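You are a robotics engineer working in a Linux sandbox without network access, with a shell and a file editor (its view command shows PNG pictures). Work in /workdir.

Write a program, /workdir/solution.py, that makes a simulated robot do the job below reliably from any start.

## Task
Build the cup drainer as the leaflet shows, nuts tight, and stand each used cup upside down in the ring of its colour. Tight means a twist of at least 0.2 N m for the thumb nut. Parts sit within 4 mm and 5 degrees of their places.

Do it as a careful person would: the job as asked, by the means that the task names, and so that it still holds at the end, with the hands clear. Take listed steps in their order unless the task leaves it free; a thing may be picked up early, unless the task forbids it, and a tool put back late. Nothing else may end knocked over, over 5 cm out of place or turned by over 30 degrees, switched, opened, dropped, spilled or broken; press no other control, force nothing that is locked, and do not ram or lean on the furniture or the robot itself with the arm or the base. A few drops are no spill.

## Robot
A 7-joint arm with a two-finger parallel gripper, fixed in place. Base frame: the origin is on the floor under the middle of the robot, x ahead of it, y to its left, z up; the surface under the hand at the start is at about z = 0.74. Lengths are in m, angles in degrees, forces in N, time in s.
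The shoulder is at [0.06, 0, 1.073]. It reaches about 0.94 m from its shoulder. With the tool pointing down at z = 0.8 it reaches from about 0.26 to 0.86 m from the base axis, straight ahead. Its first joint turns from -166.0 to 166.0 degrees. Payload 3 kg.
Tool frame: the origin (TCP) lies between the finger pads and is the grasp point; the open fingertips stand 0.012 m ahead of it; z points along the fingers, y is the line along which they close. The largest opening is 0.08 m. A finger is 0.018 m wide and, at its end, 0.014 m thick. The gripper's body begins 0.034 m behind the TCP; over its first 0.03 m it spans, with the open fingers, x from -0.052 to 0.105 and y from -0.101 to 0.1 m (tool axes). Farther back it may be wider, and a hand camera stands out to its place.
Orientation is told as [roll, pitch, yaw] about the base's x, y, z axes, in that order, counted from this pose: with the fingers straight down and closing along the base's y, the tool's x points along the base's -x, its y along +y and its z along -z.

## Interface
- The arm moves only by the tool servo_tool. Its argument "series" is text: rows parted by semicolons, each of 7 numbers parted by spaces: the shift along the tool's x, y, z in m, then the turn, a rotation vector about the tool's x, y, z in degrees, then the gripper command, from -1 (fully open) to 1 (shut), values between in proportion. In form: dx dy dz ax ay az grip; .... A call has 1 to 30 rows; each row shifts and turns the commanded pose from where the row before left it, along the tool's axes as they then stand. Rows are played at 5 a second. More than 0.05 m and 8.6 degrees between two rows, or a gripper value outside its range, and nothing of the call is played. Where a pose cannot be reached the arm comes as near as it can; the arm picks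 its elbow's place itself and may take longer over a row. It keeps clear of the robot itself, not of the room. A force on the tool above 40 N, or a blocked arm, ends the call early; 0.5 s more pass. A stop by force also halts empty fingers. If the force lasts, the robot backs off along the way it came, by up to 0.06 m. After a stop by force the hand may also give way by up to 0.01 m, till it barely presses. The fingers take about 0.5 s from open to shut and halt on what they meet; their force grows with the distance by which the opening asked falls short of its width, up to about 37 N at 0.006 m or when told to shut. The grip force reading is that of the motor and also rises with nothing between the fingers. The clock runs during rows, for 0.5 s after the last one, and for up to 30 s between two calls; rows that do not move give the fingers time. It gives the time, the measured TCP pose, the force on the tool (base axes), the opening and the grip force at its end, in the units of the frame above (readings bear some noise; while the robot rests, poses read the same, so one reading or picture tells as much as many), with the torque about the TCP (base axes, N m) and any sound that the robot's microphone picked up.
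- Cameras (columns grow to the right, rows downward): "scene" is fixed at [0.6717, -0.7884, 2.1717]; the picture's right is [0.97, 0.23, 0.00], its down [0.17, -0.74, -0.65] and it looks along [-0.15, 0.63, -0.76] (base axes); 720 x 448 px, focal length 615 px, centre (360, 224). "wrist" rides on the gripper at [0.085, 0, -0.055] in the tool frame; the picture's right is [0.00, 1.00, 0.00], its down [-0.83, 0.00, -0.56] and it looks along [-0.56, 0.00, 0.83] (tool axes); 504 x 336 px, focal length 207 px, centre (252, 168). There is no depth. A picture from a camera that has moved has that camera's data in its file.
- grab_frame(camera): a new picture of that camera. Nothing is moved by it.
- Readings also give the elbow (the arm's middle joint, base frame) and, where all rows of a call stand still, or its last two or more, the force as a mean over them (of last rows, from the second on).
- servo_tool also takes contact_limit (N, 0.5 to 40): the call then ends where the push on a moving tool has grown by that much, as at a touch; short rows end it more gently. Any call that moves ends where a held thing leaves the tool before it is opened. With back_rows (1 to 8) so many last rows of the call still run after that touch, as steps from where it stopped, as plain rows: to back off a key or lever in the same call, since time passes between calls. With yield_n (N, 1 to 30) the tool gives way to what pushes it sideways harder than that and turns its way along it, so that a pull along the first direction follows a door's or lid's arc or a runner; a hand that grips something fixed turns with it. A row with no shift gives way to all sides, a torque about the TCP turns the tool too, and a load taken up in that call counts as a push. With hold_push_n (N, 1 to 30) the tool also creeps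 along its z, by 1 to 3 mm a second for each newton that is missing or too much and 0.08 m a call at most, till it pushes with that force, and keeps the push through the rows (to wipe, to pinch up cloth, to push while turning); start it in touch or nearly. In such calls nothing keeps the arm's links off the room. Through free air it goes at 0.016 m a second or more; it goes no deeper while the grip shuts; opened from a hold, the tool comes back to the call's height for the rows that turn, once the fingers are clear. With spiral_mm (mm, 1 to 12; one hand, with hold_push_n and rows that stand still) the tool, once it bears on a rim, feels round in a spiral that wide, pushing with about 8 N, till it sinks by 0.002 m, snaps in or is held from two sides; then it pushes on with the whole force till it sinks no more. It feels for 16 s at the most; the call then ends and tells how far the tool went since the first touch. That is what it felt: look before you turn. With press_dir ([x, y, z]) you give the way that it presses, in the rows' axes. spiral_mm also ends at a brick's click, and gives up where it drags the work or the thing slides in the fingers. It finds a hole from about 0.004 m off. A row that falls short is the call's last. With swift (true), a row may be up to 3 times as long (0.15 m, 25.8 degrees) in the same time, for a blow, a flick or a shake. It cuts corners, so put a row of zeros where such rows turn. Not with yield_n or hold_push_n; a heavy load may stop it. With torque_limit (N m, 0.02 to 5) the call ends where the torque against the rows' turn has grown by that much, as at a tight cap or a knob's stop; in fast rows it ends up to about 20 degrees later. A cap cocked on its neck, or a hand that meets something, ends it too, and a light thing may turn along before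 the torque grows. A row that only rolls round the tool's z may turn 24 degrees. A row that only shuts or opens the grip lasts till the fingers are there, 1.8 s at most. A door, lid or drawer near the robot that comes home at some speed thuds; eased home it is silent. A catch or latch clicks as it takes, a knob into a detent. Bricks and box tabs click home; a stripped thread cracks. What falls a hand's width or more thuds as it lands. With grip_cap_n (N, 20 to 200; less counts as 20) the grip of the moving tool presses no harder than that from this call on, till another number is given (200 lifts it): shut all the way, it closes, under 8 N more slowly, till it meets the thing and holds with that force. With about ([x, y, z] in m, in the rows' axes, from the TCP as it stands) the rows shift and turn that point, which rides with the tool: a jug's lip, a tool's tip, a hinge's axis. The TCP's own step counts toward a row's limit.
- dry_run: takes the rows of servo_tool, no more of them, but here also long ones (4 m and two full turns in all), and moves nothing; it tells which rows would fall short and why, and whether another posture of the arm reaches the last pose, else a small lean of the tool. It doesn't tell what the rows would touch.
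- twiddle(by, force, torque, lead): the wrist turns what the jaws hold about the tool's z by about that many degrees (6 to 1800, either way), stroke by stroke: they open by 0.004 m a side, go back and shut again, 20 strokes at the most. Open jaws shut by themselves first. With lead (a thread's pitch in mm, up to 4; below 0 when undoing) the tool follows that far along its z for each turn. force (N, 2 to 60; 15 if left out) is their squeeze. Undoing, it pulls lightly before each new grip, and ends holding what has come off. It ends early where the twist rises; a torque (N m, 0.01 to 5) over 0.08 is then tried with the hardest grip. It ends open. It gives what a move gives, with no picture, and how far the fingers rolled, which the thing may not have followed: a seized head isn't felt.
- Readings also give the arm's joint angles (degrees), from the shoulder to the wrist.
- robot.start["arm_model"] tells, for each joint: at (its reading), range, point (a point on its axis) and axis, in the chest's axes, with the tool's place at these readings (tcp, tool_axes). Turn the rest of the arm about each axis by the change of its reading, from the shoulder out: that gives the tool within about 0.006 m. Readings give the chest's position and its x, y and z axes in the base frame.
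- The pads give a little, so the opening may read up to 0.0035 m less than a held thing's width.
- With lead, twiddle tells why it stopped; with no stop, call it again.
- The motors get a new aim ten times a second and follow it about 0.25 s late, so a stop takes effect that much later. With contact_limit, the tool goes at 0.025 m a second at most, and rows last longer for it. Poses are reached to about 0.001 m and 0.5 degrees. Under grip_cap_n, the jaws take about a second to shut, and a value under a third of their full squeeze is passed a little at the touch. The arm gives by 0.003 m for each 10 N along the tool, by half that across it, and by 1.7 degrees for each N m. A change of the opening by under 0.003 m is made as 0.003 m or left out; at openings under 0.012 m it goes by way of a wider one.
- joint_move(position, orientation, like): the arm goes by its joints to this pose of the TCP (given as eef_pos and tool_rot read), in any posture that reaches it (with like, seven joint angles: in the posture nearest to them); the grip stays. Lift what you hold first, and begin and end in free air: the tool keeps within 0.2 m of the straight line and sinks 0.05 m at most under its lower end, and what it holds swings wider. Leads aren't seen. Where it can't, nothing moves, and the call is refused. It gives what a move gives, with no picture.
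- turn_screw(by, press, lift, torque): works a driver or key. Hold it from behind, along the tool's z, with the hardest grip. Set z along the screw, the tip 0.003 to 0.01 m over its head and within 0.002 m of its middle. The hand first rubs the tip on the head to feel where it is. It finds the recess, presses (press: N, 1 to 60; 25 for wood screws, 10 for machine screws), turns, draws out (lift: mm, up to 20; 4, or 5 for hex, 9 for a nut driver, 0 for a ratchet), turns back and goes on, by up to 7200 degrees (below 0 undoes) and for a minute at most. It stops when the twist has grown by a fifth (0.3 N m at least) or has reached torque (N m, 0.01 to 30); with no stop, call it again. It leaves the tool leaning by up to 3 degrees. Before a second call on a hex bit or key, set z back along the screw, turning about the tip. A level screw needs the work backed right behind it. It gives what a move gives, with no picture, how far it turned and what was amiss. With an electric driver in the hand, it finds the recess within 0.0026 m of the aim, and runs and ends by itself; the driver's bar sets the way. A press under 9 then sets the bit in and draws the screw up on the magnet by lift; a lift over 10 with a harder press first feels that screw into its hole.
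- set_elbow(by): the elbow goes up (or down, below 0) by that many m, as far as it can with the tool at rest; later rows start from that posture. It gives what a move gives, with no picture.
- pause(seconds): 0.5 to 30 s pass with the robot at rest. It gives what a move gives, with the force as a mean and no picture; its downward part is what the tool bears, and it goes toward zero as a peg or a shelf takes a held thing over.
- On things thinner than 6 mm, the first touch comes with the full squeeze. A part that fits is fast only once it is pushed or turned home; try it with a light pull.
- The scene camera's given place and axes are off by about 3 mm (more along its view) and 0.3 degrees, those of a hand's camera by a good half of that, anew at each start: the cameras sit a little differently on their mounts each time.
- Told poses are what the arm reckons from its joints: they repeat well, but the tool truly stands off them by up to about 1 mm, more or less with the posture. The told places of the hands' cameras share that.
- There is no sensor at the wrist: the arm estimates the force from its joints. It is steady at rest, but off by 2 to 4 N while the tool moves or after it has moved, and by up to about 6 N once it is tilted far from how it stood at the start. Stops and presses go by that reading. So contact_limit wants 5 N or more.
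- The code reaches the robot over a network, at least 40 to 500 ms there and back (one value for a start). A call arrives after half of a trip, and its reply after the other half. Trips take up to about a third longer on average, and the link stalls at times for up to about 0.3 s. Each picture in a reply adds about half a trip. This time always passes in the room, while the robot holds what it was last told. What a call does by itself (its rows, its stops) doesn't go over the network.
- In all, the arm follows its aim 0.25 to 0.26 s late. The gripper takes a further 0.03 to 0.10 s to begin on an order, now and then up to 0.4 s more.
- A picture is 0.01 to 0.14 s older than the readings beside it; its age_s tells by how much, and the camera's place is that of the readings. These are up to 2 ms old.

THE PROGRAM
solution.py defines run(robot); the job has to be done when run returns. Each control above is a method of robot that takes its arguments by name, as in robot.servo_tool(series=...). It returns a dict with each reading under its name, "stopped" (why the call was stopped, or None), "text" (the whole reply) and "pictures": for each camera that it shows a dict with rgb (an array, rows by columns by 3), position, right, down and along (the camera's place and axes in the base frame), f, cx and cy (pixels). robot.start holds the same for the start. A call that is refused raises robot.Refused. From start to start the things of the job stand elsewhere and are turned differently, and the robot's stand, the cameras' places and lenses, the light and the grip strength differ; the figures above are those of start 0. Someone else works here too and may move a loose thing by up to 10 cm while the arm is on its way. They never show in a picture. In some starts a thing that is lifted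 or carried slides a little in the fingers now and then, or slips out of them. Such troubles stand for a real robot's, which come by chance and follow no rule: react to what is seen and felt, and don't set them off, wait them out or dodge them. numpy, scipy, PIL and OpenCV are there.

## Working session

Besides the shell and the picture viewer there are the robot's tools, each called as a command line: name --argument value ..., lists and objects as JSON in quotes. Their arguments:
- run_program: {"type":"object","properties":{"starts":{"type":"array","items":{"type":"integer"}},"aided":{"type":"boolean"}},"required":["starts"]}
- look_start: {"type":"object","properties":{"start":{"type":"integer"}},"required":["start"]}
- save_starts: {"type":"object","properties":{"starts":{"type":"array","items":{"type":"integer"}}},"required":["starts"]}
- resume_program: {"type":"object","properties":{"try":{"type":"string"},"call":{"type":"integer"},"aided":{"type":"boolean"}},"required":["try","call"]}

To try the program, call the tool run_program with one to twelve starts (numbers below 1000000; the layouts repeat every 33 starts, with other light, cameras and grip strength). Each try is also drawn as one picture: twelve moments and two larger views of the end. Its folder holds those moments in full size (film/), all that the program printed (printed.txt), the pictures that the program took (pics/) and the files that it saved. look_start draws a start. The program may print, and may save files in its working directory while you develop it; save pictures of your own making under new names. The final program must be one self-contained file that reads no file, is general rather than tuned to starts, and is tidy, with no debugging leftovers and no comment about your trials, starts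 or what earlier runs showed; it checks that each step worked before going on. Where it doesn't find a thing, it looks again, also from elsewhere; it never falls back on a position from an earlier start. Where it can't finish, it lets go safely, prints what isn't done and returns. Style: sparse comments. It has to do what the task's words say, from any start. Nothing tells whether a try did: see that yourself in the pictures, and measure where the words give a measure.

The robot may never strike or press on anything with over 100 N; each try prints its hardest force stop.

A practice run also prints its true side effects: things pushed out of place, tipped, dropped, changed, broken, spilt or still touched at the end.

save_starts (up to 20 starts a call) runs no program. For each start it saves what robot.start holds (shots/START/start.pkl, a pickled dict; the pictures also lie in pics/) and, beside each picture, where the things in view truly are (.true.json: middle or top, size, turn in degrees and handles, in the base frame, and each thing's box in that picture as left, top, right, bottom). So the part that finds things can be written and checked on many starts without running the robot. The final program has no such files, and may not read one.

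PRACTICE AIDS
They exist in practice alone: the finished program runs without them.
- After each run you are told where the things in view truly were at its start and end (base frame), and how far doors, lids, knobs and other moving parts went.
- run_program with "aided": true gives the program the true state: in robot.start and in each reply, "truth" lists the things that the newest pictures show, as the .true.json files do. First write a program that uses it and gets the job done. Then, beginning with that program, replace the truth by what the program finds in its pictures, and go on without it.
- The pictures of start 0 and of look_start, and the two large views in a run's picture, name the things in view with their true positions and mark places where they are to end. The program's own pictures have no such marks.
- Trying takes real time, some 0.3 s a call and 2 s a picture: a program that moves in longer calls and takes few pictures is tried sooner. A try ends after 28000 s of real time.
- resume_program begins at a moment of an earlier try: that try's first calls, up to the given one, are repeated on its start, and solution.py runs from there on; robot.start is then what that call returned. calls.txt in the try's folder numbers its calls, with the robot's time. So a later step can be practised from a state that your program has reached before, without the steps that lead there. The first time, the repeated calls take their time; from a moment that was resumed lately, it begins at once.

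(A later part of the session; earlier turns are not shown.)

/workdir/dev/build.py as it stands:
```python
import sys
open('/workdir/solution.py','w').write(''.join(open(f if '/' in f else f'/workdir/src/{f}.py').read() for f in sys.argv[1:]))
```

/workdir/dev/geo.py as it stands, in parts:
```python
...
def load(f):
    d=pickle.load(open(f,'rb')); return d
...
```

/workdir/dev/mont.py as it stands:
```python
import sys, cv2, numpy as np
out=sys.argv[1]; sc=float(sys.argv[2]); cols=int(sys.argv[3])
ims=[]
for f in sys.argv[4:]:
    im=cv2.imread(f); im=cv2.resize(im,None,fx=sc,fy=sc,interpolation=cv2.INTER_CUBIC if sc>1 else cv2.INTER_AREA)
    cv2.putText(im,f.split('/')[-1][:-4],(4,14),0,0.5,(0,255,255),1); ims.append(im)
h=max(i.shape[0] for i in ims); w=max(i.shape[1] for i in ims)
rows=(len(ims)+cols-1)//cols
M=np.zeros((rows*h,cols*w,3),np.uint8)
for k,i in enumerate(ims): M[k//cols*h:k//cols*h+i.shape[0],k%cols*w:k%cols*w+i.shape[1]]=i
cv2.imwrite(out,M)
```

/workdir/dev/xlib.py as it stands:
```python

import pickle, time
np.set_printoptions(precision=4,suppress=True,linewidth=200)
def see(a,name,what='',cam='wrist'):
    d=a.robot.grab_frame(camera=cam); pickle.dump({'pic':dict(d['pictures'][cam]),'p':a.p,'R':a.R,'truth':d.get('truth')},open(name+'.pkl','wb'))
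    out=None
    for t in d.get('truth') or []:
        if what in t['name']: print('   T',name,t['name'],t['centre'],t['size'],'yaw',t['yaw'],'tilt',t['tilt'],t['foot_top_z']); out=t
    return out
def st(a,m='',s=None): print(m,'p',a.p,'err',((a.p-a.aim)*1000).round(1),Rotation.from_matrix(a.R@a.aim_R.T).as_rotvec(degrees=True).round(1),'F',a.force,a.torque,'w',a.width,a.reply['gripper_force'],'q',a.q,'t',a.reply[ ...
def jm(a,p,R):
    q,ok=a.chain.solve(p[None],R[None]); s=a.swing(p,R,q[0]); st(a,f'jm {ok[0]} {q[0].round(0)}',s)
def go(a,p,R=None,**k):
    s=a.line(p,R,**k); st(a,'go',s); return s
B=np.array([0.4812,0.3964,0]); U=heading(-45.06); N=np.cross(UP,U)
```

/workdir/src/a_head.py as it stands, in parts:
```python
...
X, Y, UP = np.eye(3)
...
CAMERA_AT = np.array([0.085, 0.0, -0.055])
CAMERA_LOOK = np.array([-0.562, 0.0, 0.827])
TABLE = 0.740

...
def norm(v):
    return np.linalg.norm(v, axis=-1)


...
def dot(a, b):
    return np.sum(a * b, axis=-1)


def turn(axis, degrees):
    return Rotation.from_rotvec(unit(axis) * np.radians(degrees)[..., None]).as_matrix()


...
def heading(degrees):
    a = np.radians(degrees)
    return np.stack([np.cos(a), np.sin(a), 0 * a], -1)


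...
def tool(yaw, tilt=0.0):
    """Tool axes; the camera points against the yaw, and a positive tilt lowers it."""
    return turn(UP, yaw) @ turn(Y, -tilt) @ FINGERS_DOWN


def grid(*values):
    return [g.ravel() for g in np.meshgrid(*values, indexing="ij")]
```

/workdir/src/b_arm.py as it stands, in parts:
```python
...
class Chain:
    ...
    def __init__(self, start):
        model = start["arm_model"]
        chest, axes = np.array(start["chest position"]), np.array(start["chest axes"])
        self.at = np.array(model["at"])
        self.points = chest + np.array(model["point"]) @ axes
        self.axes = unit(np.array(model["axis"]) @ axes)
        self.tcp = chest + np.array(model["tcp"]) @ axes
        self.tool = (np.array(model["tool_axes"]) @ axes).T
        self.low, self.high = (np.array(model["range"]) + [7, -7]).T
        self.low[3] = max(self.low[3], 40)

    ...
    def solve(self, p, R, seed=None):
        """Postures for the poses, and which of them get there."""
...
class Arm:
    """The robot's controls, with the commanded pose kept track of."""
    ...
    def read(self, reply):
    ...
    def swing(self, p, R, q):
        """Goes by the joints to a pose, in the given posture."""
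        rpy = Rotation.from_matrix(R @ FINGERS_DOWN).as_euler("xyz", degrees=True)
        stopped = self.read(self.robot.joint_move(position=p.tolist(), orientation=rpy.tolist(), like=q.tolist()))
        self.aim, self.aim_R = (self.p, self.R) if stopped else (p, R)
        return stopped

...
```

```bash
cd /workdir; cat > src/c_view.py <<'E'


# ---------------------------------------------------------------- pictures

def ramp(x, zero, one):
    return np.clip((x - zero) / (one - zero), 0, 1)


def colour_maps(rgb):
    """How well each pixel fits each material, with the table's green as the reference."""
    light = np.log(cv2.GaussianBlur(rgb, (0, 0), 0.6) + 4)
    chroma = light[..., [0, 2]] - light[..., [1]]
    green, level = np.array([-0.19, -0.2]), np.log(140)
    for reach in (0.16, 0.12, 0.08):
        near = norm(chroma[::3, ::3] - green) < reach
        if near.mean() > 0.02:
            green, level = np.median(chroma[::3, ::3][near], 0), np.median(light[::3, ::3, 1][near])
    red, blue = np.moveaxis(chroma - green - [0.17, 0.16], -1, 0)
    bright, tint = light.max(2) - level, np.hypot(red, blue)
    maps = {
        "table": ramp(np.hypot(red + 0.17, blue + 0.16), 0.13, 0.07) * ramp(bright, -1.0, -0.7),
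        "black": ramp(bright, -0.35, -0.65) * ramp(tint, 0.36, 0.2)
        * np.maximum(ramp(red + blue, -0.3, -0.16), ramp(bright, -0.8, -1.1)),
        "grey": ramp(tint, 0.15, 0.07) * ramp(bright, -0.85, -0.55),
        "white": ramp(tint, 0.2, 0.1) * ramp(bright, -0.25, 0.1),
        "wood": ramp(red, 0.04, 0.12) * ramp(red, 0.62, 0.45) * ramp(blue, -0.1, -0.2) * ramp(bright, -0.8, -0.5),
        "orange": ramp(red, 0.3, 0.55) * ramp(blue + 0.2 * red, 0, -0.12),
        "teal": ramp(red - blue, -0.12, -0.35) * ramp(red, -0.15, -0.3),
        "green": ramp(blue - red, -0.08, -0.22) * ramp(blue, -0.22, -0.36) * ramp(red, 0.05, -0.08),
    }
    return {name: m.astype(np.float32) for name, m in maps.items()}


class View:
    """A picture with its camera; mount is the correction of the camera's told pose."""

    def __init__(self, picture, mount, jaws=None):
        self.rgb = np.asarray(picture["rgb"], np.float32)
        self.maps = colour_maps(self.rgb)
        self.f, self.middle = picture["f"], np.array([picture["cx"], picture["cy"]]) - 0.5
        self.told_at = np.array(picture["position"])
        left, _, right = np.linalg.svd(np.array([picture[k] for k in ("right", "down", "along")]).T)
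        self.told_axes = left @ right
        self.mount = mount
        self.on_hand = jaws is not None
        self.open = np.zeros(self.rgb.shape[:2], np.float32)
        self.open[2:-2, 2:-2] = 1
        if self.on_hand:
            self.hide_fingers(jaws)

    @property
    def at(self):
        return self.told_at + self.told_axes @ self.mount[:3]

    @property
    def axes(self):
        return self.told_axes @ Rotation.from_rotvec(self.mount[3:]).as_matrix()

    def hide_fingers(self, jaws):
        camera = np.array([Y, np.cross(CAMERA_LOOK, Y), CAMERA_LOOK]).T
        for side in (-1, 1):
            for spans in (([-0.013, 0.013], [-0.003, 0.018], [0.015, -0.012]),
                          ([-0.014, 0.014], [0.0, 0.03], [-0.008, -0.05])):
                x, y, z = grid(*spans)
                corners = (np.stack([x, side * (y + jaws / 2), z], 1) - CAMERA_AT) @ camera
                self.cover(self.open, self.middle + self.f * corners[:, :2] / corners[:, 2:], 0)

    @staticmethod
    def cover(image, pixels, value):
        cv2.fillConvexPoly(image, cv2.convexHull(np.clip(np.rint(pixels), -5000, 5000).astype(np.int32)), value)

    def pixels(self, points):
        local = (points - self.at) @ self.axes
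        return np.where(local[..., 2:] > 0.01, self.middle + self.f * local[..., :2] / np.maximum(local[..., 2:], 0.01), -1e4)

    @staticmethod
    def sample(image, pixels):
        return map_coordinates(image, [pixels[..., 1], pixels[..., 0]], order=1)

    def colour(self, name, points):
        return self.sample(self.maps[name] * self.open, self.pixels(points))


# ---------------------------------------------------------------- flat-lying things, by their colour patterns

def patch(xs, ys, z):
    x, y = grid(xs, ys)
    return np.stack([x, y, 0 * x + z], 1)


def circle(centre, radius, n=24):
    return np.asarray(centre) + radius * heading(np.arange(n) * 360 / n)


def border(half_x, half_y, z):
    return np.vstack([patch(np.linspace(-half_x, half_x, 11), [-half_y, half_y], z),
                      patch([-half_x, half_x], np.linspace(-half_y, half_y, 7)[1:-1], z)])


def placed(points, poses):
    """Local points as they lie for poses (x, y, yaw)."""
    poses = np.asarray(poses, float)
    return points @ np.swapaxes(turn(UP, poses[..., 2]), -1, -2) + (poses * [1, 1, 0])[..., None, :]


def match(views, pattern, poses):
    return sum(weight * view.colour(colour, placed(points, poses)).mean(-1)
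               for colour, weight, points in pattern for view in views)


def best_pose(views, pattern, poses):
    if not len(poses):
        return None, 0.0
    best = poses[np.argmax(match(views, pattern, poses))]
    steps = np.stack(grid(*[[0, -1, 1, -2, 2]] * 3), 1) * [0.006, 0.006, 2.5]
    for scale in (1, 0.6, 0.35, 0.2):
        scores = match(views, pattern, best + scale * steps)
        best = best + scale * steps[np.argmax(scores)]
    return best, scores.max()


def likely_poses(views, colour, z, yaws, share=0.3):
    """Poses within the arm's range whose surroundings show the colour."""
    cells = np.arange(-1.15, 1.15, 0.012)
    points = patch(cells, cells, z)
    seen = [cv2.blur(view.colour(colour, points).reshape(len(cells), -1), (5, 5)).ravel() for view in views]
    points = points[(np.sort(seen, 0)[-2:].mean(0) > share) & (np.abs(norm(points[:, :2]) - 0.68) < 0.47)]
    index, yaw = grid(np.arange(len(points)), yaws)
    return np.column_stack([points[index, :2], yaw])


BASE_PATTERN = [
    ("wood", 0.5, border(0.158, 0.043, BASE_TOP)),
    ("wood", 0.5, patch([-0.12, -0.08, -0.045, 0, 0.045, 0.08, 0.12], [-0.012, 0.012], BASE_TOP)),
    ("wood", -0.7, border(0.175, 0.06, TABLE + 0.01)),
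    ("white", 0.5, circle([0, 0, 0.766], 0.028, 12)),
    ("wood", -0.3, circle([0, 0, 0.766], 0.028, 12)),
]


def find_base(views):
    """The base's pose; its local y points away from the robot, its x to the robot's right."""
    pose, score = best_pose(views, BASE_PATTERN, likely_poses(views, "wood", BASE_TOP, np.arange(0, 180, 6.0), 0.2))
    if score < 0.4:
        return None
    if dot(heading(pose[2] + 90)[:2], pose[:2]) < 0:
        pose[2] -= 180
    return pose
E
sed -i 's/^TABLE = 0.740/TABLE = 0.740\nBASE_TOP = 0.760/' src/a_head.py
cat > dev/t1.py <<'E'
import pickle,time,sys,json
exec(''.join(open(f'/workdir/src/{f}.py').read() for f in ('a_head','b_arm','c_view')))
ims=[]
for s in range(33):
    d=pickle.load(open(f'/workdir/shots/{s}/start.pkl','rb')); t=time.time()
    V=[View(d['pictures']['scene'],np.zeros(6)),View(d['pictures']['wrist'],np.zeros(6),0.08)]
    b=find_base(V)
    print(s,None if b is None else (b.round(3),[round(float(match([v],BASE_PATTERN,b)),2) for v in V]),round(time.time()-t,1))
    if s in (3,18,27,10):
        for v in V:
            m=v.maps
            im=sum(m[k][...,None]*np.array(c) for k,c in dict(table=(60,90,60),black=(255,0,255),grey=(110,110,110),white=(140,140,140),wood=(60,140,180),orange=(0,60,255),teal=(255,200,0),green=(0,255,0)).items())
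            im=np.clip(im*(0.4+0.6*v.open[...,None]),0,255).astype(np.uint8)
            cv2.imwrite(f'/workdir/view/m{s}_{int(v.on_hand)}.png',im)
E
python dev/t1.py; python dev/mont.py view/a.png 0.8 3 view/m3_0.png view/m18_0.png view/m27_0.png view/m3_1.png view/m18_1.png view/m27_1.png
```

```text
0 (array([  0.48 ,   0.397, -44.5  ]), [1.45, 1.42]) 0.3
1 (array([  0.345,   0.544, -45.5  ]), [1.48, 0.3]) 0.2
2 (array([  0.406,   0.407, -45.5  ]), [1.36, 0.65]) 0.2
3 (array([  0.482,   0.397, -45.875]), [1.36, 1.45]) 0.3
4 (array([  0.478,   0.464, -45.   ]), [1.28, 1.14]) 0.2
5 (array([  0.476,   0.535, -44.   ]), [1.17, 0.81]) 0.2
6 (array([  0.445,   0.566, -46.375]), [1.33, 0.81]) 0.3
7 (array([  0.484,   0.327, -44.75 ]), [1.31, 0.95]) 0.3
8 (array([  0.27 ,   0.464, -45.   ]), [1.37, 1.24]) 0.3
9 (array([  0.478,   0.394, -44.25 ]), [1.14, 1.12]) 0.2
10 (array([  0.266,   0.609, -45.5  ]), [1.18, 1.22]) 0.3
11 (array([  0.552,   0.327, -47.375]), [1.22, 1.35]) 0.3
12 (array([  0.406,   0.471, -45.375]), [1.39, 0.26]) 0.3
13 (array([  0.482,   0.398, -45.375]), [1.37, 1.24]) 0.3
14 (array([  0.269,   0.602, -45.125]), [1.4, 0.72]) 0.3
15 (array([  0.338,   0.535, -44.625]), [1.26, 0.57]) 0.3
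16 (array([ 7.24e-01,  8.70e-02, -8.95e+01]), [1.33, 1.25]) 0.3
17 (array([  0.519,   0.441, -89.625]), [1.36, 1.24]) 0.3
18 (array([   0.609,   -0.409, -135.5  ]), [1.45, 0.8]) 0.2
19 (array([  0.481,   0.535, -44.5  ]), [0.74, 1.38]) 0.2
20 (array([  0.485,   0.541, -44.375]), [1.36, 0.75]) 0.2
21 (array([0.256, 0.617, 0.75 ]), [1.3, 0.89]) 0.2
22 (array([ 7.22e-01, -1.00e-02, -9.00e+01]), [1.29, 1.36]) 0.2
23 (array([  0.339,   0.536, -43.   ]), [1.21, 1.21]) 0.3
24 (array([ 7.23e-01,  3.80e-02, -9.00e+01]), [1.35, 1.36]) 0.3
25 (array([ 6.6800e-01,  8.5000e-02, -8.8875e+01]), [1.37, 1.32]) 0.3
26 (array([  0.626,   0.327, -45.   ]), [1.01, 1.09]) 0.3
27 (array([  0.271,   0.608, -44.625]), [1.4, 0.97]) 0.2
28 (array([  0.472,   0.531, -44.75 ]), [1.18, 0.52]) 0.2
29 (array([  0.483,   0.397, -45.375]), [1.23, 1.13]) 0.3
30 (array([  0.34 ,   0.394, -45.   ]), [0.85, 1.44]) 0.3
31 (array([ 7.1300e-01,  3.8000e-02, -9.1875e+01]), [1.24, 1.2]) 0.2
32 (array([  0.44 ,   0.574, -45.375]), [1.44, 0.31]) 0.2
```

View /workdir/view/a.png

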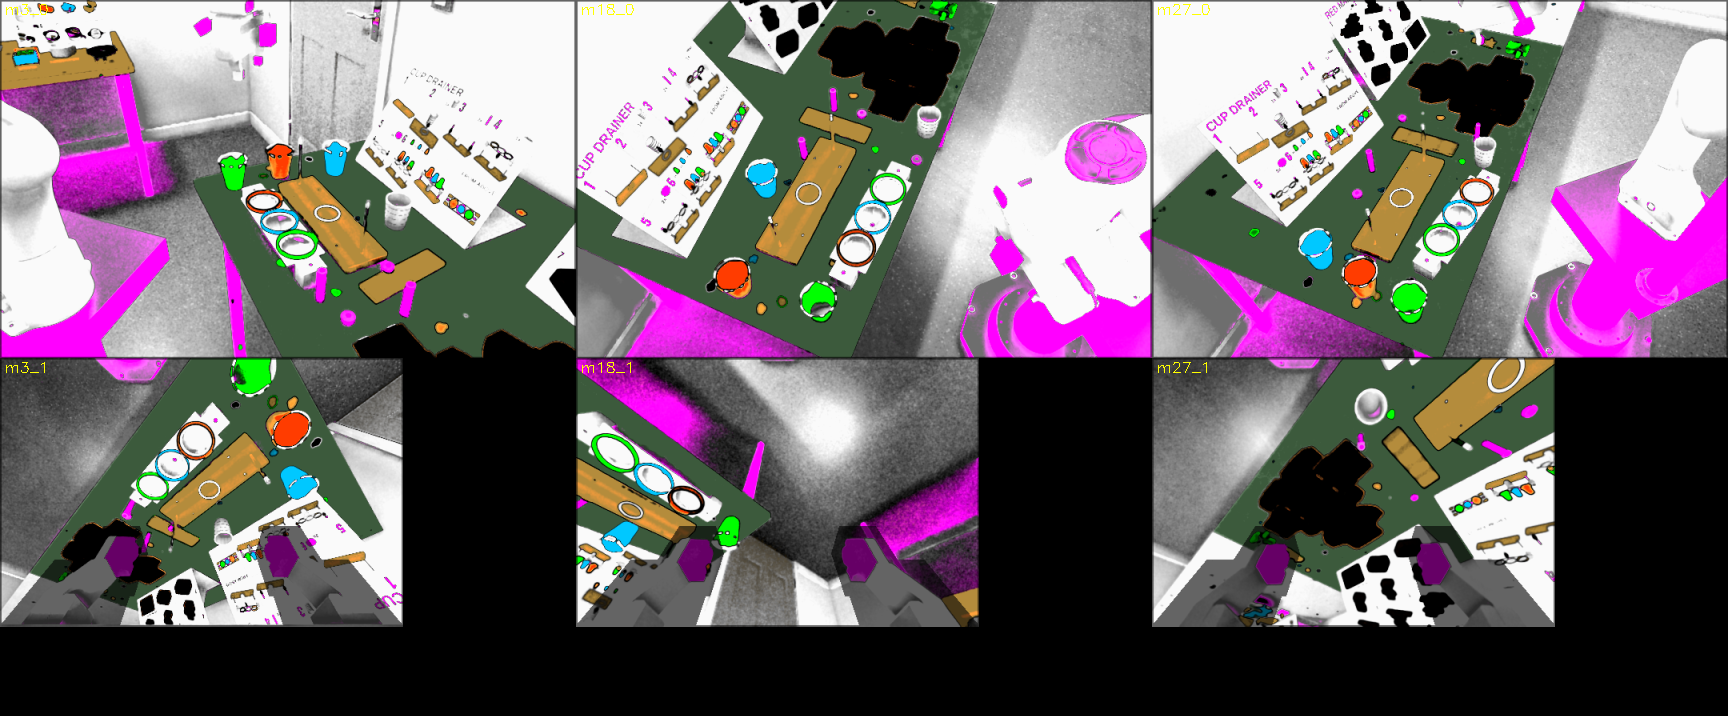

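```bash
cd /workdir; cat > dev/x2.py <<'E'
def run(robot):
    a=Arm(robot); P=robot.start['pictures']
    b=find_base([View(P['scene'],np.zeros(6)),View(P['wrist'],np.zeros(6),0.08)])
    pickle.dump({'pic':dict(P['scene']),'truth':robot.start.get('truth'),'base':b},open('scene.pkl','wb'))
    for i,(x,y,z,yaw) in enumerate([(-0.22,-0.07,1.04,-10),(-0.1,0.0,1.0,-80),(0.0,-0.06,1.04,0),(0.1,0.0,1.0,80),(0.3,-0.04,1.04,10)]):
        p=placed(np.array([[x,y,z]]),b)[0]; R=tool(b[2]+90+yaw)
        q,ok=a.chain.solve(p[None],R[None])
        if not ok[0]: print('unreach',i); continue
        try: a.swing(p,R,q[0])
        except robot.Refused as e: print(i,e); continue
        see(a,f'v{i}','zzz')
E
python dev/build.py a_head b_arm c_view dev/xlib.py dev/x2.py
```

```text
(no output)
```

run_program --starts '[0]' --aided true

```text
start 0: the program ran to its end; ended at 12 s after 10 calls; force stops 0; side effects: none; picture: runs/014_start0/film.png
truly, at the start (base frame, m): catch beaker middle [0.53, 0.139, 0.775], turned 65.0 degrees; drain hopper middle [0.381, 0.291, 0.765], turned -44.0 degrees; spacer tube middle [0.544, 0.026, 0.777], turned 55.0 degrees; spacer tube middle [0.71, 0.38, 0.777], turned 96.0 degrees; used orange cup middle [0.503, 0.571, 0.78], turned -19.0 degrees; used teal cup middle [0.315, 0.561, 0.78], turned -12.0 degrees; used green cup middle [0.229, 0.473, 0.78], turned -65.0 degrees; thumb nut middle [0.789, 0.294, 0.747], turned 24.0 degrees; thumb nut middle [0.69, 0.188, 0.747], turned -1.0 degrees
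truly, at the end (base frame, m): catch beaker middle [0.53, 0.139, 0.775], turned 65.0 degrees; drain hopper middle [0.381, 0.291, 0.765], turned -44.0 degrees; spacer tube middle [0.544, 0.026, 0.777], turned 55.0 degrees; spacer tube middle [0.71, 0.38, 0.777], turned 96.0 degrees; used orange cup middle [0.503, 0.571, 0.78], turned -19.0 degrees; used teal cup middle [0.315, 0.561, 0.78], turned -12.0 degrees; used green cup middle [0.229, 0.473, 0.78], turned -65.0 degrees; thumb nut middle [0.789, 0.294, 0.747], turned 24.0 degrees; thumb nut middle [0.69, 0.188, 0.747], turned -1.0 degrees; red mailer left back ear middle [0.726, 0.091, 0.741], turned to 0.0 degrees (shut 90.0, open 0.0); peg board middle [0.665, 0.262, 0.753], turned -45.0 degrees; red mailer left inner wall middle [0.615, 0.075, 0.741], turned to 0.0 degrees (shut 90.0, open 0.0); red mailer left wall top middle [0.639, 0.054, 0.741], turned to 0.0 degrees (shut 90.0, open 0.0); red mailer left lid wing middle [0.791, 0.148, 0.741], turned to 0.0 degrees (shut 90.0, open 0.0); red mailer left outer wall middle [0.664, 0.032, 0.741], turned to -0.0 degrees (shut 90.0, open 0.0); red mailer back wall middle [0.809, 0.019, 0.741], turned to -0.0 degrees (shut 90.0, open 0.0)
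truly, parts that move: red mailer left inner wall turns from 90 (shut) to 0 (open) degrees: 0 at the start, 0 to 0 on the way, 0 at the end; red mailer left wall top turns from 90 (shut) to 0 (open) degrees: 0 at the start, 0 to 0 on the way, 0 at the end; red mailer left back ear turns from 90 (shut) to 0 (open) degrees: 0 at the start, 0 to 0 on the way, 0 at the end; red mailer left lid wing turns from 90 (shut) to 0 (open) degrees: 0 at the start, 0 to 0 on the way, 0 at the end; red mailer left outer wall turns from 90 (shut) to 0 (open) degrees: -0 at the start, -0 to -0 on the way, -0 at the end; red mailer back wall turns from 90 (shut) to 0 (open) degrees: -0 at the start, -0 to -0 on the way, -0 at the end
```

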